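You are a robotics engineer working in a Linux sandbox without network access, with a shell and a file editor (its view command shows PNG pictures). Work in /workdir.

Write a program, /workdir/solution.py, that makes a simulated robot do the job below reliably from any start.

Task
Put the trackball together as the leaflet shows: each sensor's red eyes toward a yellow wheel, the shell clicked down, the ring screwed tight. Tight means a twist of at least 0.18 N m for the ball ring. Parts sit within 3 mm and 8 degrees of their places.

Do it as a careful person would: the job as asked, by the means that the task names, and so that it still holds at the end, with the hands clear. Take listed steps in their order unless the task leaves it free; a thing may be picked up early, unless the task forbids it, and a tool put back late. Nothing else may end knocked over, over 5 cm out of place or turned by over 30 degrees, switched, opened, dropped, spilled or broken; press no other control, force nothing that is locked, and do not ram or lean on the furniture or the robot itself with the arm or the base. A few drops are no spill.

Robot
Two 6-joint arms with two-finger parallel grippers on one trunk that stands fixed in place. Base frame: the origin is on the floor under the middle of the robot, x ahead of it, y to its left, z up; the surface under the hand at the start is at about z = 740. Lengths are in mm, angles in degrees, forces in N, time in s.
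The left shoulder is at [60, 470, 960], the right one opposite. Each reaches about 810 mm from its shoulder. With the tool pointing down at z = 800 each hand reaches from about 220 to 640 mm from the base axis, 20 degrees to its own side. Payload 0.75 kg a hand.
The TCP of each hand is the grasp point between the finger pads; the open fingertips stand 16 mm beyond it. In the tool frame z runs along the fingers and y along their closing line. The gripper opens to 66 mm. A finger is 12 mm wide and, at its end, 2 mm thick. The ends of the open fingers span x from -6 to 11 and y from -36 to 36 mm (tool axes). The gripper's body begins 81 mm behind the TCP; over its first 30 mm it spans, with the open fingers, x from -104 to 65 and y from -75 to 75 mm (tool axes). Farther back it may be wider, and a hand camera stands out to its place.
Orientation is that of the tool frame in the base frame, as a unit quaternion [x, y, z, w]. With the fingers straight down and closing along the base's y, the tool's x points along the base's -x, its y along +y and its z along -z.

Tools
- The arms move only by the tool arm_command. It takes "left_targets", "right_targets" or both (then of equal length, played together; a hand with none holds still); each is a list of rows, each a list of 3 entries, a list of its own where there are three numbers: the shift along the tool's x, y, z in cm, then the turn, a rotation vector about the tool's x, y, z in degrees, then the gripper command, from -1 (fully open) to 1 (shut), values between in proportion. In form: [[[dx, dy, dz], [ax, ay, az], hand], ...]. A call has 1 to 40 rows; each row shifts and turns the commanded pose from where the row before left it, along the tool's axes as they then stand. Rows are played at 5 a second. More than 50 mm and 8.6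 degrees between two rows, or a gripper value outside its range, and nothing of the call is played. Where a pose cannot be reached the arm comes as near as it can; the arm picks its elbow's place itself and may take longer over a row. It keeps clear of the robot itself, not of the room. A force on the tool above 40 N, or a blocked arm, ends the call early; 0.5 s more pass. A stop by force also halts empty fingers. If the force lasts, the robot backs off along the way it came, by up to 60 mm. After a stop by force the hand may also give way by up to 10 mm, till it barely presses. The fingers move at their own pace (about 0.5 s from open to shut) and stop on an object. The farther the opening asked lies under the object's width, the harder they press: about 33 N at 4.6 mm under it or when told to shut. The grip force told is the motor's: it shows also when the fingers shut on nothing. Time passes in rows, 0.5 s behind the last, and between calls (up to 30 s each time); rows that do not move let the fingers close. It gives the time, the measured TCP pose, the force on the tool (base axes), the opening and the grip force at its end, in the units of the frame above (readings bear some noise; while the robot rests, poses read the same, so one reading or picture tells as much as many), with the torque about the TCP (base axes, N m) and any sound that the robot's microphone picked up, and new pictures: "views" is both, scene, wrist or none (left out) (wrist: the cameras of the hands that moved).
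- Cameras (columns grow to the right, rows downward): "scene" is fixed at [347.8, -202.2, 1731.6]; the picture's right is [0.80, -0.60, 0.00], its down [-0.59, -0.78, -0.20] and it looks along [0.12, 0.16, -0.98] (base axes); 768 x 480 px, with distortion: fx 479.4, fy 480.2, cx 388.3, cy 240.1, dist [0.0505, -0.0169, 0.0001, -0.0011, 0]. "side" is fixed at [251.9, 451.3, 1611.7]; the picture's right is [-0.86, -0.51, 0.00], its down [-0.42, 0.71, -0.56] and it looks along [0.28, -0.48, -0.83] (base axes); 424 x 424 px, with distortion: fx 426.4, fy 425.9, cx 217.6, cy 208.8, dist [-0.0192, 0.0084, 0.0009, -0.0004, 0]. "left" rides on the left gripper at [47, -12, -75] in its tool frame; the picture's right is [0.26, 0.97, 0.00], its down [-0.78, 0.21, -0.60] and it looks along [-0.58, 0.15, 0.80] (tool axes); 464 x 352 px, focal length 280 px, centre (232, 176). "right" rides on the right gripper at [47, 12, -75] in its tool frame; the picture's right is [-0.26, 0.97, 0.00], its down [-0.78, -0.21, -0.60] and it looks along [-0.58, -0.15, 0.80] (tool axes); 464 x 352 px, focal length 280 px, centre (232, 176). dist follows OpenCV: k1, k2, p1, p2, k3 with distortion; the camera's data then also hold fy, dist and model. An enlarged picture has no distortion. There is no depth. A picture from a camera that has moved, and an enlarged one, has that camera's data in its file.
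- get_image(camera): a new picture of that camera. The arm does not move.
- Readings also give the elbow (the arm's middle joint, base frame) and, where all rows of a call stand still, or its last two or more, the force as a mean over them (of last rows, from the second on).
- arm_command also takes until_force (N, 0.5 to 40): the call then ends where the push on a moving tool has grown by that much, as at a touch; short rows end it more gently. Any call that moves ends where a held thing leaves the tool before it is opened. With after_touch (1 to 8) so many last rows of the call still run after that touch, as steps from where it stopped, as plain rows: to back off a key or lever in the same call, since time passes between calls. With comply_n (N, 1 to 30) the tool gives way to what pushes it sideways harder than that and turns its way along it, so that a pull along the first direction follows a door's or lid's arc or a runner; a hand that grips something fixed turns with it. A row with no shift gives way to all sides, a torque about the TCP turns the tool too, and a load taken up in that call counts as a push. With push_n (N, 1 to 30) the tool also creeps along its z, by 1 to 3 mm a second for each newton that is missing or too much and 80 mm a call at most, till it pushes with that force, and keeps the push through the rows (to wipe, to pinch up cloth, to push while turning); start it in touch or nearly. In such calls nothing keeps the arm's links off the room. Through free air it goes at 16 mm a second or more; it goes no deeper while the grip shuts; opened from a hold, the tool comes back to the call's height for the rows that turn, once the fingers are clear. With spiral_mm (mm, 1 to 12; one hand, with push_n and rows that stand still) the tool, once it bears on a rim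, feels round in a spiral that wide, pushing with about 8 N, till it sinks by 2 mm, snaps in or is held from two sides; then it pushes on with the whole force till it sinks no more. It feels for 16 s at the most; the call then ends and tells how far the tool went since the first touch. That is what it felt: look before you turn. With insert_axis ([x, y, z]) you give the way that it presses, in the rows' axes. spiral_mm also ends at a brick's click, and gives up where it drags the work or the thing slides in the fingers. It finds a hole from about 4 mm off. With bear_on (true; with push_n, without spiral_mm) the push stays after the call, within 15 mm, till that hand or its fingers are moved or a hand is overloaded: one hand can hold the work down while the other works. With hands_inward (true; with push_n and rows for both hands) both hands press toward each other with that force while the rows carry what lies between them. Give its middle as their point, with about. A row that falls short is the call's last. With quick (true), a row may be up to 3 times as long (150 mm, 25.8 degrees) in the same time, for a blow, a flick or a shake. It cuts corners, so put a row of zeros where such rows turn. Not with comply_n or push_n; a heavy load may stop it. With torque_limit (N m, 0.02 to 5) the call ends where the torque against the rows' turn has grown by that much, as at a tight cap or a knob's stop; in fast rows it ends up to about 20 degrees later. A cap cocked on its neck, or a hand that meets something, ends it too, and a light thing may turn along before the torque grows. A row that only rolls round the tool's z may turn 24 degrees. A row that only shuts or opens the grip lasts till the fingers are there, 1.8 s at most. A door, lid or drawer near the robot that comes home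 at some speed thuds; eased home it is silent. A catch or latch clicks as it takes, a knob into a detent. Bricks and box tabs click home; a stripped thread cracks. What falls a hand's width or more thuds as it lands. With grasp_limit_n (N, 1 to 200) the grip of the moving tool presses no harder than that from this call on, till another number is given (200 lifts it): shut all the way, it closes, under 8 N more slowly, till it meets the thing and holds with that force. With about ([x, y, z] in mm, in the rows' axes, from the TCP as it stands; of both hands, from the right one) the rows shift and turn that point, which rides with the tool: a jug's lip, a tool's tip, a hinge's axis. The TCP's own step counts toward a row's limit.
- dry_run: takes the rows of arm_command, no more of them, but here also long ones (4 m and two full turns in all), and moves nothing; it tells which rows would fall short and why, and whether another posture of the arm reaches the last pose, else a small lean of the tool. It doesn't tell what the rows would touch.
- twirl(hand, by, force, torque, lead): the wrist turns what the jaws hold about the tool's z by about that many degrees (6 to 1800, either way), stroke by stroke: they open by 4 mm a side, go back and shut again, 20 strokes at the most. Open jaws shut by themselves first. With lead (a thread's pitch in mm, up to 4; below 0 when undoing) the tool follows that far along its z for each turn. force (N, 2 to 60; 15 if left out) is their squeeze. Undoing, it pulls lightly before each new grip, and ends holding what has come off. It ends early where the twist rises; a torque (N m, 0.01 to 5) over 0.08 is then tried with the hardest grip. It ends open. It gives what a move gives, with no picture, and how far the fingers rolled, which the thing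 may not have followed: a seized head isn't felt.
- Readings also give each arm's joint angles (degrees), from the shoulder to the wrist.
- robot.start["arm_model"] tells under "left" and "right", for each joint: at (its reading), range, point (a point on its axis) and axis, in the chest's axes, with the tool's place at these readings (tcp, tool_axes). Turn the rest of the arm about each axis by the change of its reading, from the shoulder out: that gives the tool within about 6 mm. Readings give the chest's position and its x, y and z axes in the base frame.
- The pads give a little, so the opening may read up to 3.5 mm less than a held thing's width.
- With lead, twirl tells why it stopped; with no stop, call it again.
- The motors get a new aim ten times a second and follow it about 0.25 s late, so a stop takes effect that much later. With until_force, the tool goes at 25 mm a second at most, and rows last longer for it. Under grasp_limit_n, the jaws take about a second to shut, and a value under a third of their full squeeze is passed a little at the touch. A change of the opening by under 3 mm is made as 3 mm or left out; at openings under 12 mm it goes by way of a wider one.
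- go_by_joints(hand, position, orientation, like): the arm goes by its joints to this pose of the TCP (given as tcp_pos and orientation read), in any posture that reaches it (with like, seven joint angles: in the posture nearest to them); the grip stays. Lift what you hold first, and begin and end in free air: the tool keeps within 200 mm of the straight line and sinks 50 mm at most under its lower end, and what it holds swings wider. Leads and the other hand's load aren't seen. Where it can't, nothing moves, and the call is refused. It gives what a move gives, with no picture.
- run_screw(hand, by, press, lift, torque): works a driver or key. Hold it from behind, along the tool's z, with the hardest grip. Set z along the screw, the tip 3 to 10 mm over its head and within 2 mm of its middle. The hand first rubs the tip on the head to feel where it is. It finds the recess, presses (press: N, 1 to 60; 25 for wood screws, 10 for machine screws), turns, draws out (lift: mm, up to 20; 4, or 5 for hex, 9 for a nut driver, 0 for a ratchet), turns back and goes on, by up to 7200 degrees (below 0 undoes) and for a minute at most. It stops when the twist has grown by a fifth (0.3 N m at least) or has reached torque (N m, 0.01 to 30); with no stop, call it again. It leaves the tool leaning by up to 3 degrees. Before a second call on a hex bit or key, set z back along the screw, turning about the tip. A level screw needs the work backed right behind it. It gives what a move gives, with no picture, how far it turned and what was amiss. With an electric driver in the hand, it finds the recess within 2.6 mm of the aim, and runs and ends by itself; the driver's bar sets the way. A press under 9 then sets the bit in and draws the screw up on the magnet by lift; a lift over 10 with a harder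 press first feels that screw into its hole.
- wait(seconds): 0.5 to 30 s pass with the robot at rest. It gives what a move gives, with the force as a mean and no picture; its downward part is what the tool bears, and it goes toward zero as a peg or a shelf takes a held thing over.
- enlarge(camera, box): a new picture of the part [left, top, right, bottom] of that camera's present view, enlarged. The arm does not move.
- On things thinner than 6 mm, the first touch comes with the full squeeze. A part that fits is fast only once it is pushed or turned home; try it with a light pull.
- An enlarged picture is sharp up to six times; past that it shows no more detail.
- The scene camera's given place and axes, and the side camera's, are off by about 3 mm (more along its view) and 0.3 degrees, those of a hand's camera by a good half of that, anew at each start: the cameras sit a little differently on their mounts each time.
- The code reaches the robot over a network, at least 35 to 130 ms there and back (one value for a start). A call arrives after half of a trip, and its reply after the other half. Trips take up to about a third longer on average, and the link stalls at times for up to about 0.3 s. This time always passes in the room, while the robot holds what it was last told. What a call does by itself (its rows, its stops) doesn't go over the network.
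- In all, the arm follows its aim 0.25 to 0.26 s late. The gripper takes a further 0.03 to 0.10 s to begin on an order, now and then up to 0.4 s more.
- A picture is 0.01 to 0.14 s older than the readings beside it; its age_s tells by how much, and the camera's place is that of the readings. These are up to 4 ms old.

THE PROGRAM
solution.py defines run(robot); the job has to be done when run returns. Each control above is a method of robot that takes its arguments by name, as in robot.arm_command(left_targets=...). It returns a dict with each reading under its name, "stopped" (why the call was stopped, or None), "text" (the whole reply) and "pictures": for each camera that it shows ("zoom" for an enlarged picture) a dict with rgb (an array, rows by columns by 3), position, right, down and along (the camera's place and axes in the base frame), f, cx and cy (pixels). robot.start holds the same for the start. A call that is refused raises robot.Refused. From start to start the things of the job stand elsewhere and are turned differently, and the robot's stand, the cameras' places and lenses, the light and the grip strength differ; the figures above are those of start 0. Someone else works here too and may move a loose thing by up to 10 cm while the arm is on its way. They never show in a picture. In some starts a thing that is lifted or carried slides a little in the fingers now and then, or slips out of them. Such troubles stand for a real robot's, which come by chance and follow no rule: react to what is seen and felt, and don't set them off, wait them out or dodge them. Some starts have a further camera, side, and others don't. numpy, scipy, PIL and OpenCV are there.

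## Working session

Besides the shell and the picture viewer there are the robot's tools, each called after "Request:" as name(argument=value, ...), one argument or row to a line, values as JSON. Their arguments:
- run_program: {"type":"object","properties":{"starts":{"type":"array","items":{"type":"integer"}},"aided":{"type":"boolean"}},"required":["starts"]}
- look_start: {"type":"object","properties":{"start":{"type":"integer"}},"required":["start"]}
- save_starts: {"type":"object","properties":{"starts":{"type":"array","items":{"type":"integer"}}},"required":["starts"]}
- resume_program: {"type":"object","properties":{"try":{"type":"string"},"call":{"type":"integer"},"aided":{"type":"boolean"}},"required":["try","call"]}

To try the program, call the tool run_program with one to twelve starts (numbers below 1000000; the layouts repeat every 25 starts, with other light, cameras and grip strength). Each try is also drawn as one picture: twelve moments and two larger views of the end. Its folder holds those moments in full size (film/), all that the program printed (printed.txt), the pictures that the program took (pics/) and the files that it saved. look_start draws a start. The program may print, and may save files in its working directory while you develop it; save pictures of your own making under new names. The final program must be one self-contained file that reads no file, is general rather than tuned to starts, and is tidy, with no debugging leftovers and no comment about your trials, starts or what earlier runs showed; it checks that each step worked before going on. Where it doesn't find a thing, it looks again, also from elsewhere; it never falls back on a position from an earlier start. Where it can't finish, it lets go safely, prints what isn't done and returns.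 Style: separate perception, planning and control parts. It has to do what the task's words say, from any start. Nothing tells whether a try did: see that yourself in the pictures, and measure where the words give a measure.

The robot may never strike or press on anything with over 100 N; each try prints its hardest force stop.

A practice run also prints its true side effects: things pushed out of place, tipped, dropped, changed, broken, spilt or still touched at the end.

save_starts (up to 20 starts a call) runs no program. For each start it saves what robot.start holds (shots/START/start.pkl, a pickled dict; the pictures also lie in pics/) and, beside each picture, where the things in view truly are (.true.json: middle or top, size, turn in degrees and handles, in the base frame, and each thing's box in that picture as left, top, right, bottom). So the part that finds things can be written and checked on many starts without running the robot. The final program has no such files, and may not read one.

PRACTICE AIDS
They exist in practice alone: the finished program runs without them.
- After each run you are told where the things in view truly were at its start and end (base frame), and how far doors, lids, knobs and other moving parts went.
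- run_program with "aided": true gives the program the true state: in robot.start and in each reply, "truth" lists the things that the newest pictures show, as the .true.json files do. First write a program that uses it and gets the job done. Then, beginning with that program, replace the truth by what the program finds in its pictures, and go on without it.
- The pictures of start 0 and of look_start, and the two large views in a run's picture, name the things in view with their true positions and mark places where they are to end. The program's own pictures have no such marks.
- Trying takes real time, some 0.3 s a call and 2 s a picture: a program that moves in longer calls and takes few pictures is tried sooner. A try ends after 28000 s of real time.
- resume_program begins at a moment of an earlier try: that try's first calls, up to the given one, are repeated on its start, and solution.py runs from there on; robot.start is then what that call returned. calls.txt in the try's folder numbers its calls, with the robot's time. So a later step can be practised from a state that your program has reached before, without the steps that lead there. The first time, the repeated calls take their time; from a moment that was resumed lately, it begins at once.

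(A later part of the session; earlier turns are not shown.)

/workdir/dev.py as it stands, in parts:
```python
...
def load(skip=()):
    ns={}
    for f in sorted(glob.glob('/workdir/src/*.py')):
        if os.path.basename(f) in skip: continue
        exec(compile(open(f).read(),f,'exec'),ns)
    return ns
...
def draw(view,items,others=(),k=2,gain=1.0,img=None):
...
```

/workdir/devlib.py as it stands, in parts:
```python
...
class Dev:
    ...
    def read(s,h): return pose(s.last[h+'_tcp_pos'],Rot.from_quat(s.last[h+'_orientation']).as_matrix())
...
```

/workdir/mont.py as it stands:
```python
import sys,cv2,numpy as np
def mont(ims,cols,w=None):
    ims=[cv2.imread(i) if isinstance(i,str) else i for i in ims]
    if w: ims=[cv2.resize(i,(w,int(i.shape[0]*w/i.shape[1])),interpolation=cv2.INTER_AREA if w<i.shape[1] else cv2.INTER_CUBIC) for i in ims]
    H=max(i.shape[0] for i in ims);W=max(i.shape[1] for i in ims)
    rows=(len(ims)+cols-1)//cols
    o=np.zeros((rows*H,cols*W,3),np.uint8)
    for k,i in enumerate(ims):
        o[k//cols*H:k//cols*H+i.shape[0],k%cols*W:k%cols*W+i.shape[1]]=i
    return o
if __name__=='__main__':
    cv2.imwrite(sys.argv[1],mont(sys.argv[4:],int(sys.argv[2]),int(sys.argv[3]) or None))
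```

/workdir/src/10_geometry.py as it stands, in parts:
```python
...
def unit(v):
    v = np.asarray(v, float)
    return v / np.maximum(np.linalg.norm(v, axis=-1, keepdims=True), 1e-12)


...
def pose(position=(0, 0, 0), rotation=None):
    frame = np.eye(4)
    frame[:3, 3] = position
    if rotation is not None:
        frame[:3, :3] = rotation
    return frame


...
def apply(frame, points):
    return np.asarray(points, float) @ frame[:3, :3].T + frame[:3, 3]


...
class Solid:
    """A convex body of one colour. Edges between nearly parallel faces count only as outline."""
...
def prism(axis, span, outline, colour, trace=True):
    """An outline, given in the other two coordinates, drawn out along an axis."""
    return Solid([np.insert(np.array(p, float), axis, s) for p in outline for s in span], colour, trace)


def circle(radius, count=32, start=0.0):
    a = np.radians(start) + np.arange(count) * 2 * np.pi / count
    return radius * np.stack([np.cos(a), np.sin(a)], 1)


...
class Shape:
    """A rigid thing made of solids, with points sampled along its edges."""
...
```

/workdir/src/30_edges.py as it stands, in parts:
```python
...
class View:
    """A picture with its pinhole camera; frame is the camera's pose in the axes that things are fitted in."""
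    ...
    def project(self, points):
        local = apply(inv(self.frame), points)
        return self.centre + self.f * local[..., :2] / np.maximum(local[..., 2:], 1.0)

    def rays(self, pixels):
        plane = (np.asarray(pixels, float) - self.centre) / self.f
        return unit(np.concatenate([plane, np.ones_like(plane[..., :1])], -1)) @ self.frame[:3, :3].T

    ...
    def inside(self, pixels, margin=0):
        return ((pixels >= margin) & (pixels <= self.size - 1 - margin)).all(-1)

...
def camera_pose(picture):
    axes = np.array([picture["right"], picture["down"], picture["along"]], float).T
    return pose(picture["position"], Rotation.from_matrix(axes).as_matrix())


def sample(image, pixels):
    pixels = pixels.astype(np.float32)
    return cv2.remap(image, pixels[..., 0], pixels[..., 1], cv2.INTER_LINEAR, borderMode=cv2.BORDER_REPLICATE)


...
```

View /workdir/v/a.png

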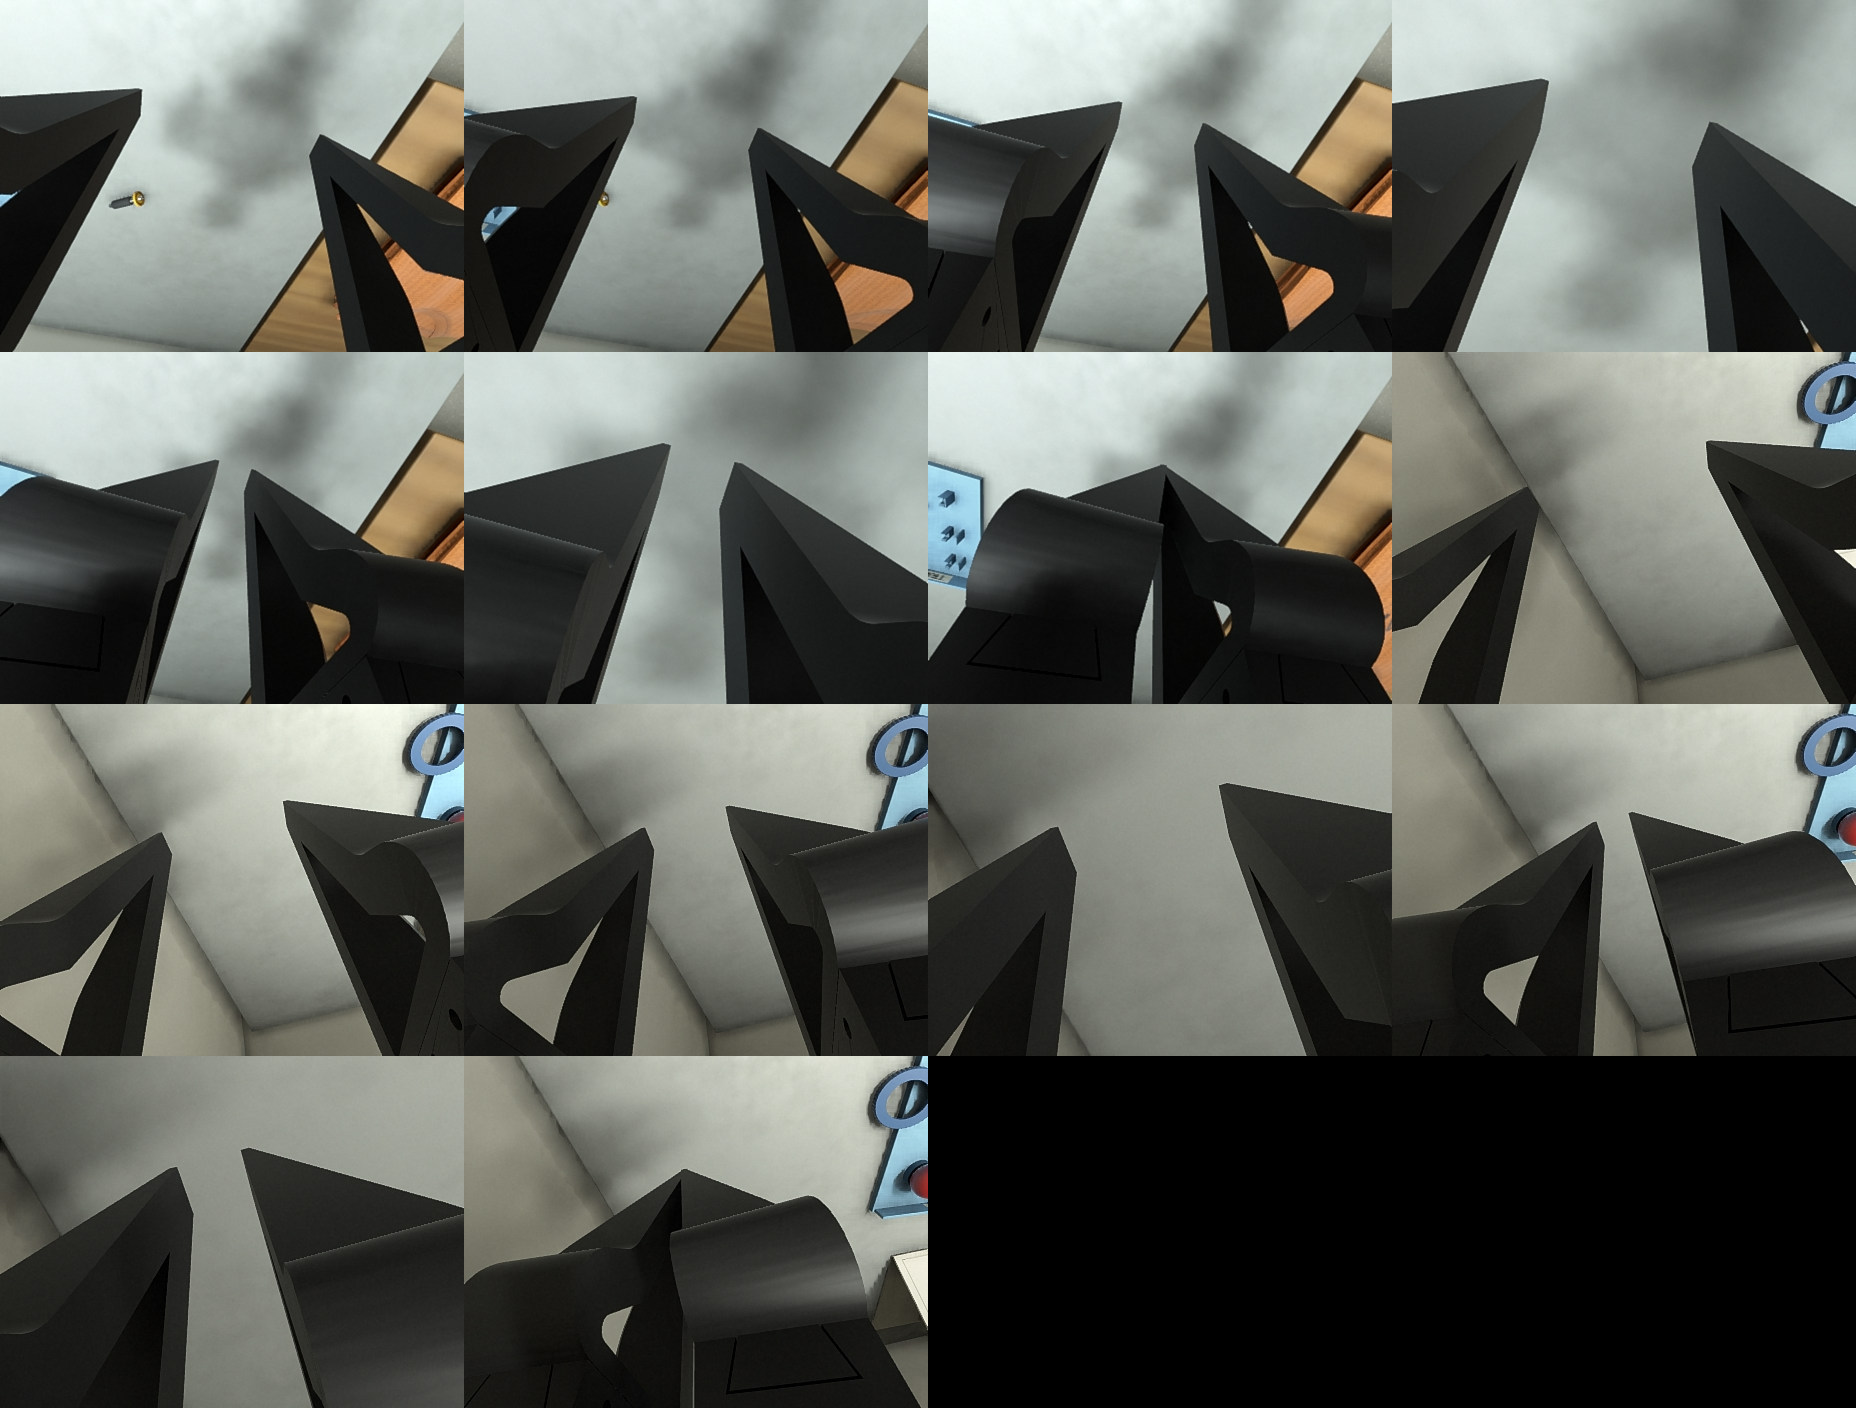

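View /workdir/v/b.png

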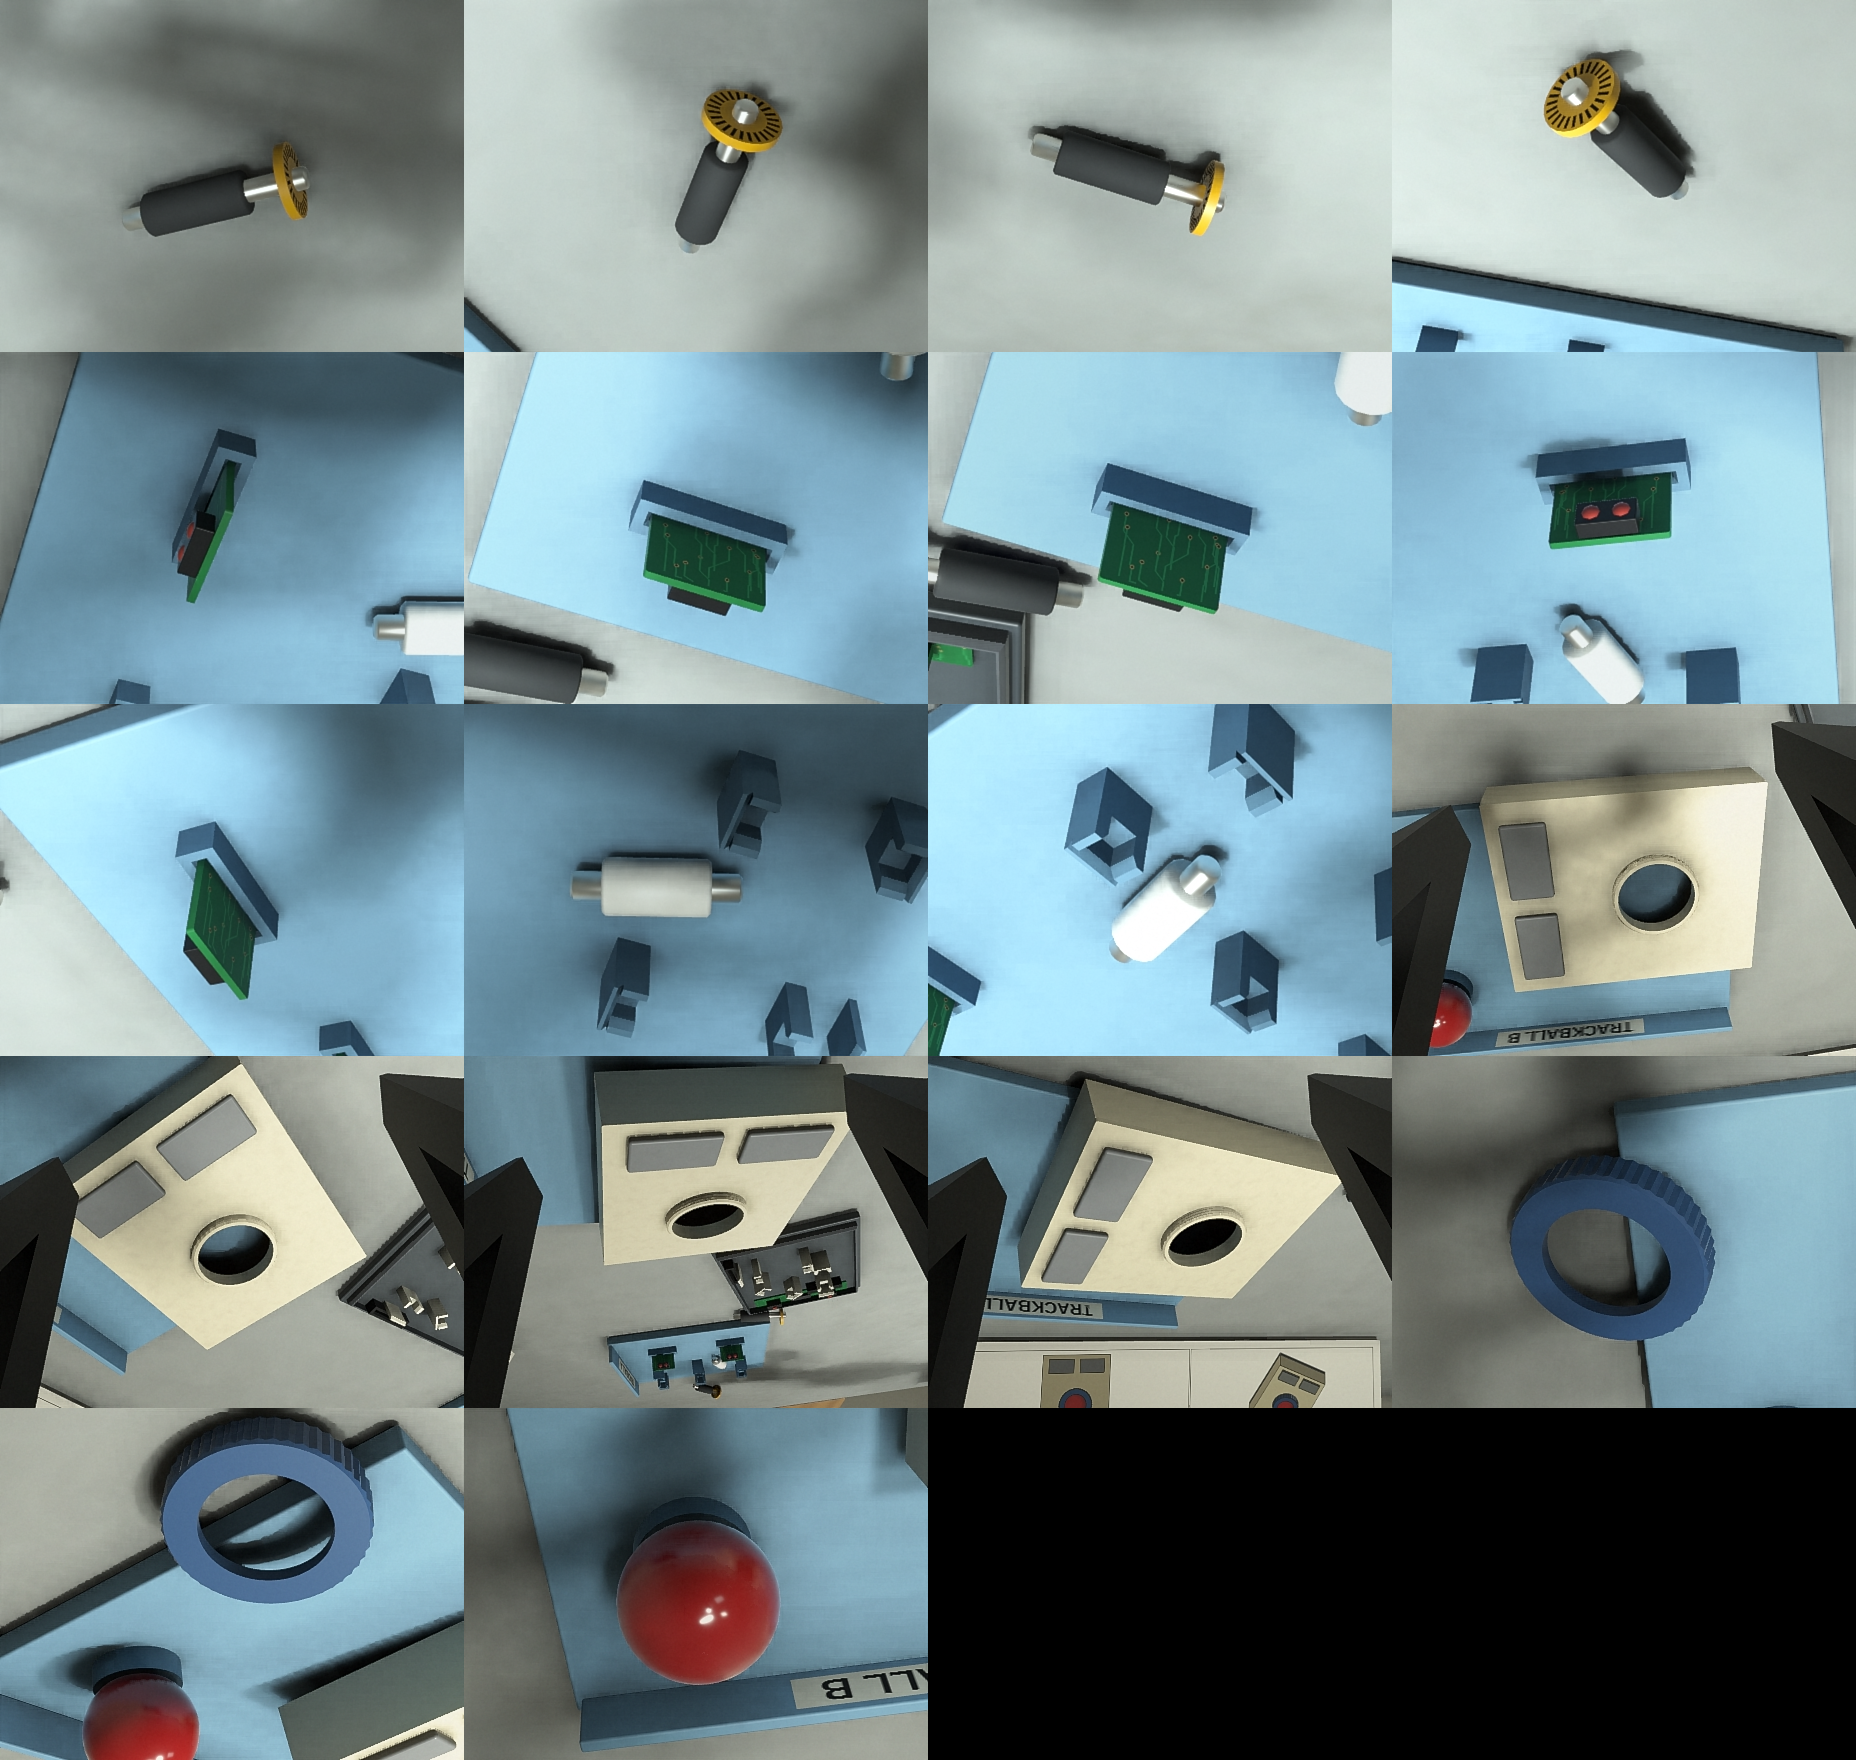

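```bash
cd /workdir; cat > fitfinger0.py <<'E'
from dev import *
L=pickle.load(open('runs/008_start20/log.pkl','rb'))
def tool(l,h): r=l['reply']; return pose(r[h+'_tcp_pos'],Rotation.from_quat(r[h+'_orientation']).as_matrix())
CAM={}
for h in('left','right'):
    C=[inv(tool(l,h))@camera_pose(l['pic']) for l in L if l['pic'] and l['hand']==h and '_s' not in l['tag']]
    p=np.mean([c[:3,3] for c in C],0); R=Rotation.from_matrix([c[:3,:3] for c in C]).mean()
    CAM[h]=pose(p,R.as_matrix())
    if __name__=='__main__':
        print(h,p,np.std([c[:3,3] for c in C],0),R.as_rotvec(degrees=True),np.round(R.as_matrix().T,4).tolist())
V={(l['hand'],l['reply'][l['hand']+'_gripper_width'],l['tag']):View(l['pic'],CAM[l['hand']]) for l in L if l['tag'].startswith('finger')}
if __name__=='__main__':
    print(V.keys())
    ws=sorted({k[1] for k in V if k[0]=='left'},reverse=True)
    def tri(side,pts):
        A=np.zeros((3,3));b=np.zeros(3)
        for w,p in zip(ws,pts):
            if p is None: continue
            v=V['left',w,'finger']; r=v.rays(p); M=np.eye(3)-np.outer(r,r); A+=M; b+=M@(v.frame[:3,3]-[0,side*w/2,0])
        return np.linalg.solve(A,b)
    print('L tip near',tri(-1,[(141,90),(172,97),(193,103),(218,109),(237,113)]))
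    print('L tip far',tri(-1,[(140,114),(170,122),(190,128)]))
    print('R tip near',tri(1,[(321,135),(294,128),(274,124),(252,118),(237,113)]))
    print('R tip far',tri(1,[(310,156),(285,149),(267,146),(245,139)]))
    print('R hole apex',tri(1,[(331,176),(301,170),(280,166),(255,160)]))
    print('L notch',tri(-1,[(22,133),(88,148),(136,157)]))
    print('R notch',tri(1,[(432,228),(400,216),(364,208),(316,197),(280,190)]))
    print('L bump',tri(-1,[None,(62,135),(118,147),(185,162),(235,172)]))
    print('L bump outer',tri(-1,[None,None,None,(20,120),(100,137)]))
    for side,pts in((-1,[(12,351),(66,351),(104,351),(143,351)]),(1,[(351,351),(312,351),(283,351),(252,351)])):
        for w,p in zip(ws,pts):
            v=V['left',w,'finger']; r=v.rays(p); o=v.frame[:3,3]; print(side,w,o+r*(side*w/2-o[1])/r[1])
E
python3 fitfinger0.py
```

```text
left [ 46.65 -12.39 -75.95] [0.21 0.33 0.13] [-31.15 -23.98  72.37] [[0.257, 0.9664, 0.0005], [-0.7755, 0.2065, -0.5967], [-0.5767, 0.1529, 0.8025]]
right [ 46.84  12.22 -74.41] [0.3  0.21 0.17] [-25.62 -33.36 100.76] [[-0.2556, 0.9668, 0.0008], [-0.7763, -0.2047, -0.5962], [-0.5762, -0.153, 0.8029]]
dict_keys([('left', 66.0, 'finger'), ('left', 45.0, 'finger'), ('left', 30.0, 'finger'), ('left', 30.0, 'fingerz'), ('left', 12.0, 'finger'), ('left', 12.0, 'fingerz'), ('left', 0.0, 'finger'), ('right', 66.0, 'finger'), ('right', 45.0, 'finger'), ('right', 30.0, 'finger'), ('right', 30.0, 'fingerz'), ('right', 12.0, 'finger'), ('right', 12.0, 'fingerz'), ('right', 0.0, 'finger')])
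L tip near [ 7.07 -0.38 16.38]
L tip far [-2.07  0.14 15.96]
R tip near [ 6.11  0.04 18.26]
R tip far [-3.26  0.05 18.02]
R hole apex [-0.03  1.74  0.35]
L notch [ 17.24  -6.58 -35.71]
R notch [ 17.96   4.76 -37.68]
L bump [ 24.78  -6.53 -44.63]
L bump outer [ 33.18 -19.87 -55.83]
-1 66.0 [ -8.25 -33.   -57.33]
-1 45.0 [  4.06 -22.5  -60.91]
-1 30.0 [ 27.06 -15.   -68.83]
-1 12.0 [ 366.18   -6.   -195.82]
1 66.0 [-15.65  33.   -47.88]
1 45.0 [-14.96  22.5  -49.2 ]
1 30.0 [-13.82  15.   -50.39]
1 12.0 [ -7.72   6.   -53.59]
```

```bash
cd /workdir; cat > fitfinger.py <<'E'
from dev import *
from fitfinger0 import V,CAM
INK=(25,25,27)
P=dict(tw=4.5,tt=1.3,bw=16,ow=16,ot=26,cx=15,cz=-68,cr=14,c0=6.5,c1=27)
def finger(P,s,w):
    p=type('P',(),P)
    pts=[(a*p.tw,s*(w/2+t),0) for a in(-1,1) for t in(0,p.tt)]+[(a*p.bw,s*w/2,-60) for a in(-1,1)]+[(a*p.ow,s*(w/2+p.ot),-60) for a in(-1,1)]
    return [Solid(pts,INK),prism(1,(s*(w/2+p.c0),s*(w/2+p.c1)),circle(p.cr,24)+[p.cx,p.cz],INK)]
def resid(x,names,items,collect=False):
    Q=dict(P); Q.update(zip(names,x)); out=[]
    for v,w,hi,pts in items:
        F=pose(np.array([2,0,16])+x[len(names)+3*hi:][:3])
        S=finger(Q,-1,w)+finger(Q,1,w); d=[]
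        for s in S:
            c=apply(F,s.corners); u=v.project(c); hull=ConvexHull(u)
            d.append((pts@hull.equations[:,:2].T+hull.equations[:,2]).max(1))
        out.append(np.min(d,0)*280/v.f)
    return np.concatenate(out)
items=[]
for (h,w,tag),v in V.items():
    g=cv2.GaussianBlur(v.rgb.astype(np.float32).mean(2),(0,0),0.7)
    m=(g>85).astype(np.uint8); m=cv2.morphologyEx(m,cv2.MORPH_OPEN,np.ones((5,5)))
    n,lab=cv2.connectedComponents(m); m=(lab==lab[5,232]).astype(np.uint8)
    big=cv2.resize(g,None,fx=4,fy=4,interpolation=cv2.INTER_CUBIC)
    c=max(cv2.findContours(m,cv2.RETR_EXTERNAL,cv2.CHAIN_APPROX_NONE)[0],key=len)[:,0].astype(float)
    c=c[v.inside(c,4)][::3]
    gx=cv2.Sobel(g,cv2.CV_32F,1,0);gy=cv2.Sobel(g,cv2.CV_32F,0,1)
    n=unit(np.stack([sample(gx,c[:,None])[:,0],sample(gy,c[:,None])[:,0]],1))
    t=np.arange(-3,3.01,.25); prof=sample(g,c[:,None]+n[:,None]*t[None,:,None]); ok=prof[:,0]<65
    gr=np.diff(prof,axis=1).clip(0)**2; off=(gr*(t[1:]-.125)).sum(1)/gr.sum(1)
    items.append((v,w,int(h=='right'),(c+n*off[:,None])[ok]))
names=list(P); x=np.r_[[P[n] for n in names],np.zeros(6)]
for fs in(3,1,.4):
    r=least_squares(lambda x:np.r_[resid(x,names,items),0.05*(x[:len(names)]-[P[n] for n in names])],x,loss='cauchy',f_scale=fs,diff_step=None,x_scale=1); x=r.x
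print(dict(zip(names,x.round(2))),x[len(names):], np.median(np.abs(r.fun)))
Q=dict(zip(names,x)); ims=[]
for v,w,hi,pts in items:
    F=pose(np.array([2,0,16])+x[len(names)+3*hi:][:3])
    ims.append(draw(v,[(Shape(finger(Q,-1,w)+finger(Q,1,w),0.5),F)],k=1,gain=1.5))
cv2.imwrite('v/a.png',mont([ims[i] for i in(0,2,3,4,5,6,9,11)],4))
E
time python3 fitfinger.py
```

```text
{'tw': np.float64(5.17), 'tt': np.float64(1.68), 'bw': np.float64(9.34), 'ow': np.float64(17.0), 'ot': np.float64(28.42), 'cx': np.float64(-4.97), 'cz': np.float64(-56.93), 'cr': np.float64(21.07), 'c0': np.float64(5.76), 'c1': np.float64(41.26)} [-0.76 -0.41  2.49  0.49 -2.34  2.81] 1.2212762637980794
real	1m3.323s
user	1m8.846s
sys	0m0.399s
```

View /workdir/v/a.png

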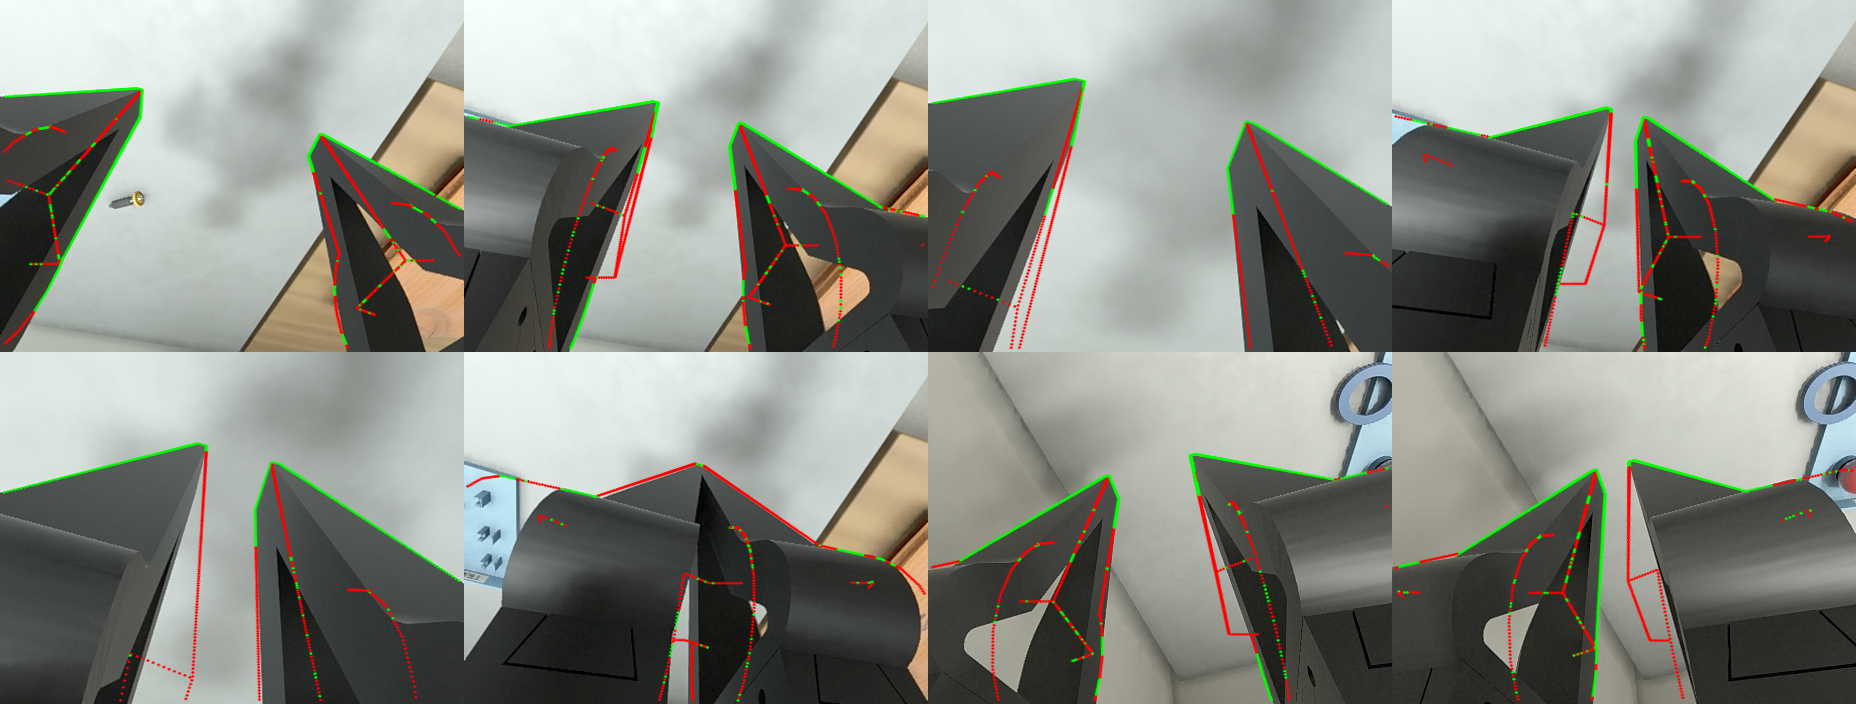

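```bash
cd /workdir; python3 - <<'E'
s=open('fitfinger.py').read()
s=s.replace("P=dict(tw=4.5,tt=1.3,bw=16,ow=16,ot=26,cx=15,cz=-68,cr=14,c0=6.5,c1=27)","P=dict(tw=5,tt=1.6,bw=21,ow=21,ot=37,cx=14,cz=-72,cr=13,c0=6.5,c1=30,iy=7,y0=0)")
s=s.replace("pts=[(a*p.tw,s*(w/2+t),0) for a in(-1,1) for t in(0,p.tt)]+[(a*p.bw,s*w/2,-60) for a in(-1,1)]+[(a*p.ow,s*(w/2+p.ot),-60) for a in(-1,1)]","pts=[(a*p.tw,s*(w/2+t+p.y0),0) for a in(-1,1) for t in(0,p.tt)]+[(a*p.bw,s*(w/2+p.iy),-80) for a in(-1,1)]+[(a*p.bw,s*(w/2+p.ot),-80) for a in(-1,1)]")
s=s.replace("S=finger(Q,-1,w)+finger(Q,1,w); d=[]","S=corners(Q,-1,w)+corners(Q,1,w); d=[]").replace("apply(F,s.corners)","apply(F,s)")
s=s.replace("return [Solid(pts,INK),prism(1,(s*(w/2+p.c0),s*(w/2+p.c1)),circle(p.cr,24)+[p.cx,p.cz],INK)]","return [np.array(pts),np.array([(x,s*(w/2+y),z) for x,z in circle(p.cr,24)+[p.cx,p.cz] for y in(p.c0,p.c1)])]\ndef finger(P,s,w): return [Solid(c,INK) for c in corners(P,s,w)]").replace("def finger(P,s,w):\n    p=","def corners(P,s,w):\n    p=")
s=s.replace("    items.append(","    if w>0: items.append(").replace("(0,2,3,4,5,6,9,11)","(0,2,3,4,5,8,10,11)")
open('fitfinger.py','w').write(s)
E
time python3 fitfinger.py
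```

```text
{'tw': np.float64(6.51), 'tt': np.float64(1.66), 'bw': np.float64(23.44), 'ow': np.float64(21.0), 'ot': np.float64(35.21), 'cx': np.float64(95.61), 'cz': np.float64(-44.57), 'cr': np.float64(-68.87), 'c0': np.float64(13.79), 'c1': np.float64(30.0), 'iy': np.float64(6.84), 'y0': np.float64(0.41)} [-3.05 -0.31  4.57 -1.75 -2.52  4.8 ] 0.6789472005468802
real	0m16.121s
user	0m28.819s
sys	0m0.257s
```

View /workdir/v/a.png

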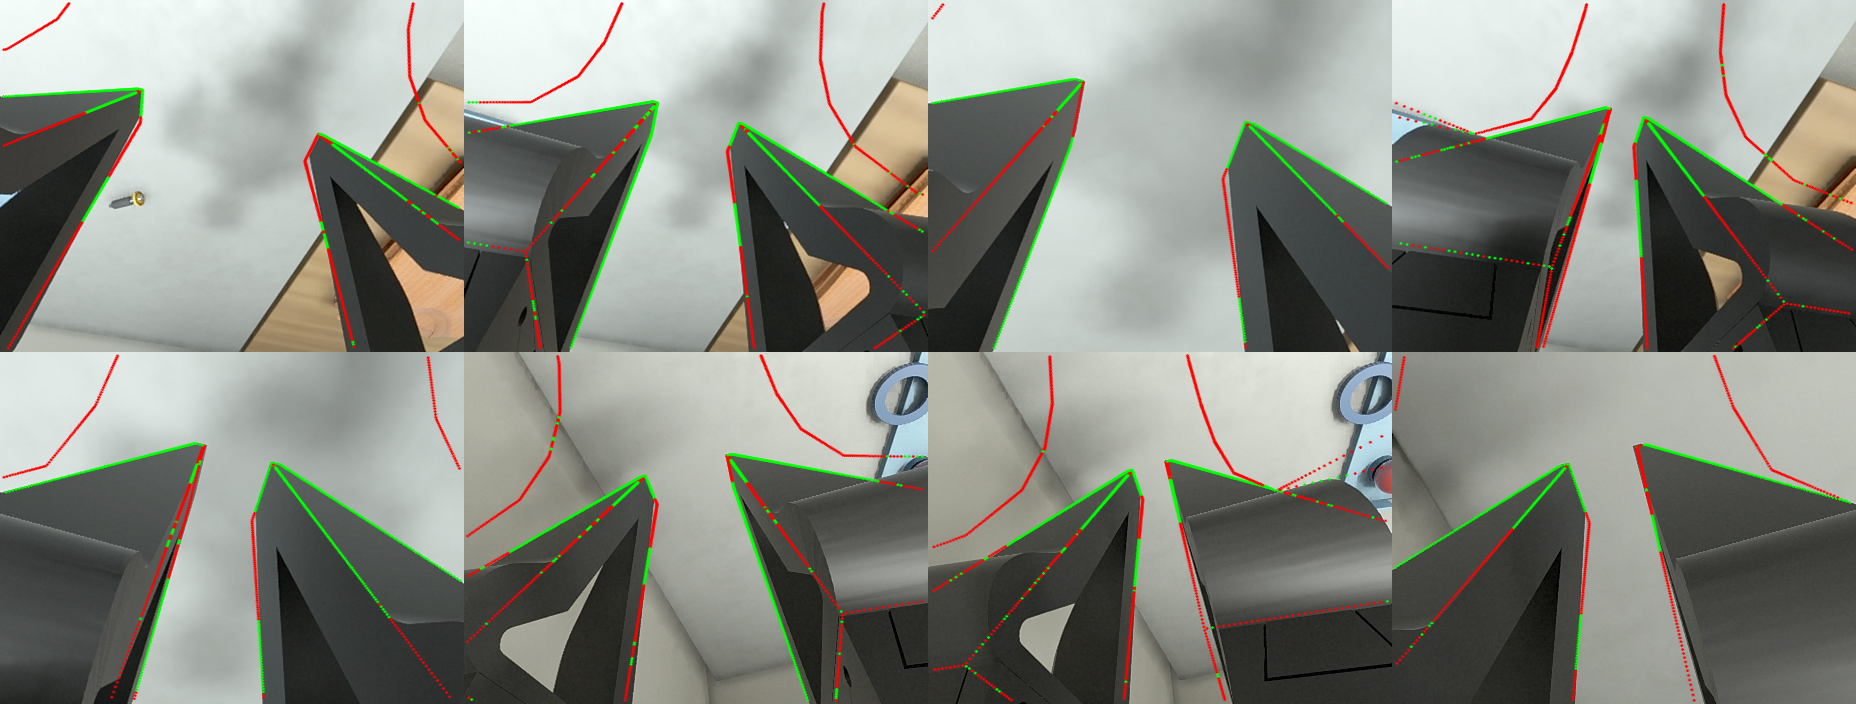

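```bash
cd /workdir; python3 - <<'E'
s=open('fitfinger.py').read()
import re
s=s.replace("P=dict(tw=5,tt=1.6,bw=21,ow=21,ot=37,cx=14,cz=-72,cr=13,c0=6.5,c1=30,iy=7,y0=0)","P=dict(tw=4.7,tt=1.6,bn=21,bf=21,on=21,ot=37,cx=16,cz=-72,cr=13,c0=6.5,c1=25,iyn=7,iyf=7,y0=0,zf=0,yf=0)")
s=re.sub(r"pts=\[\(a\*p.tw.*","pts=[(a*p.tw,s*(w/2+t+p.y0+p.yf*(a<0)),p.zf*(a<0)) for a in(-1,1) for t in(0,p.tt)]+[(p.bn,s*(w/2+p.iyn),-80),(-p.bf,s*(w/2+p.iyf),-80),(p.on,s*(w/2+p.ot),-80),(-p.on,s*(w/2+p.ot),-80)]",s)
s=s.replace("0.05*(x[:len(names)]-[P[n] for n in names])","0.5*(x[:len(names)]-[P[n] for n in names])").replace("for fs in(3,1,.4)","for fs in(2,.7,.3)").replace("print(dict(zip(names,x.round(2)))","print(dict(zip(names,x.round(2).tolist()))")
s=s.replace("    if w>0: items.append((v,w,int(h=='right'),(c+n*off[:,None])[ok]))","    ok&=(c[:,1]<300)\n    if w>0: items.append((v,w,int(h=='right'),(c+n*off[:,None])[ok]))")
s=s.replace("ims.append(draw(v,[(Shape(finger(Q,-1,w)+finger(Q,1,w),0.5),F)],k=1,gain=1.5))","ims.append(draw(v,[(Shape(finger(Q,-1,w)+finger(Q,1,w),0.5),F)],k=1,gain=1.5)); [cv2.circle(ims[-1],(int(a),int(b)),1,(255,0,0)) for a,b in pts[::3]]")
s=s.replace("out.append(np.min(d,0)*280/v.f)","out.append(np.min(d,0))")
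open('fitfinger.py','w').write(s)
E
time python3 fitfinger.py
```

```text
{'tw': 4.83, 'tt': 1.88, 'bn': 20.99, 'bf': 34.32, 'on': 20.63, 'ot': 37.5, 'cx': 13.75, 'cz': -66.6, 'cr': 10.52, 'c0': 17.66, 'c1': 26.0, 'iyn': 7.58, 'iyf': 8.17, 'y0': -0.03, 'zf': -0.61, 'yf': -0.11} [-0.47 -0.39  2.49  0.55 -2.51  3.41] 0.16983841521198428
real	0m9.910s
user	0m16.649s
sys	0m0.194s
```

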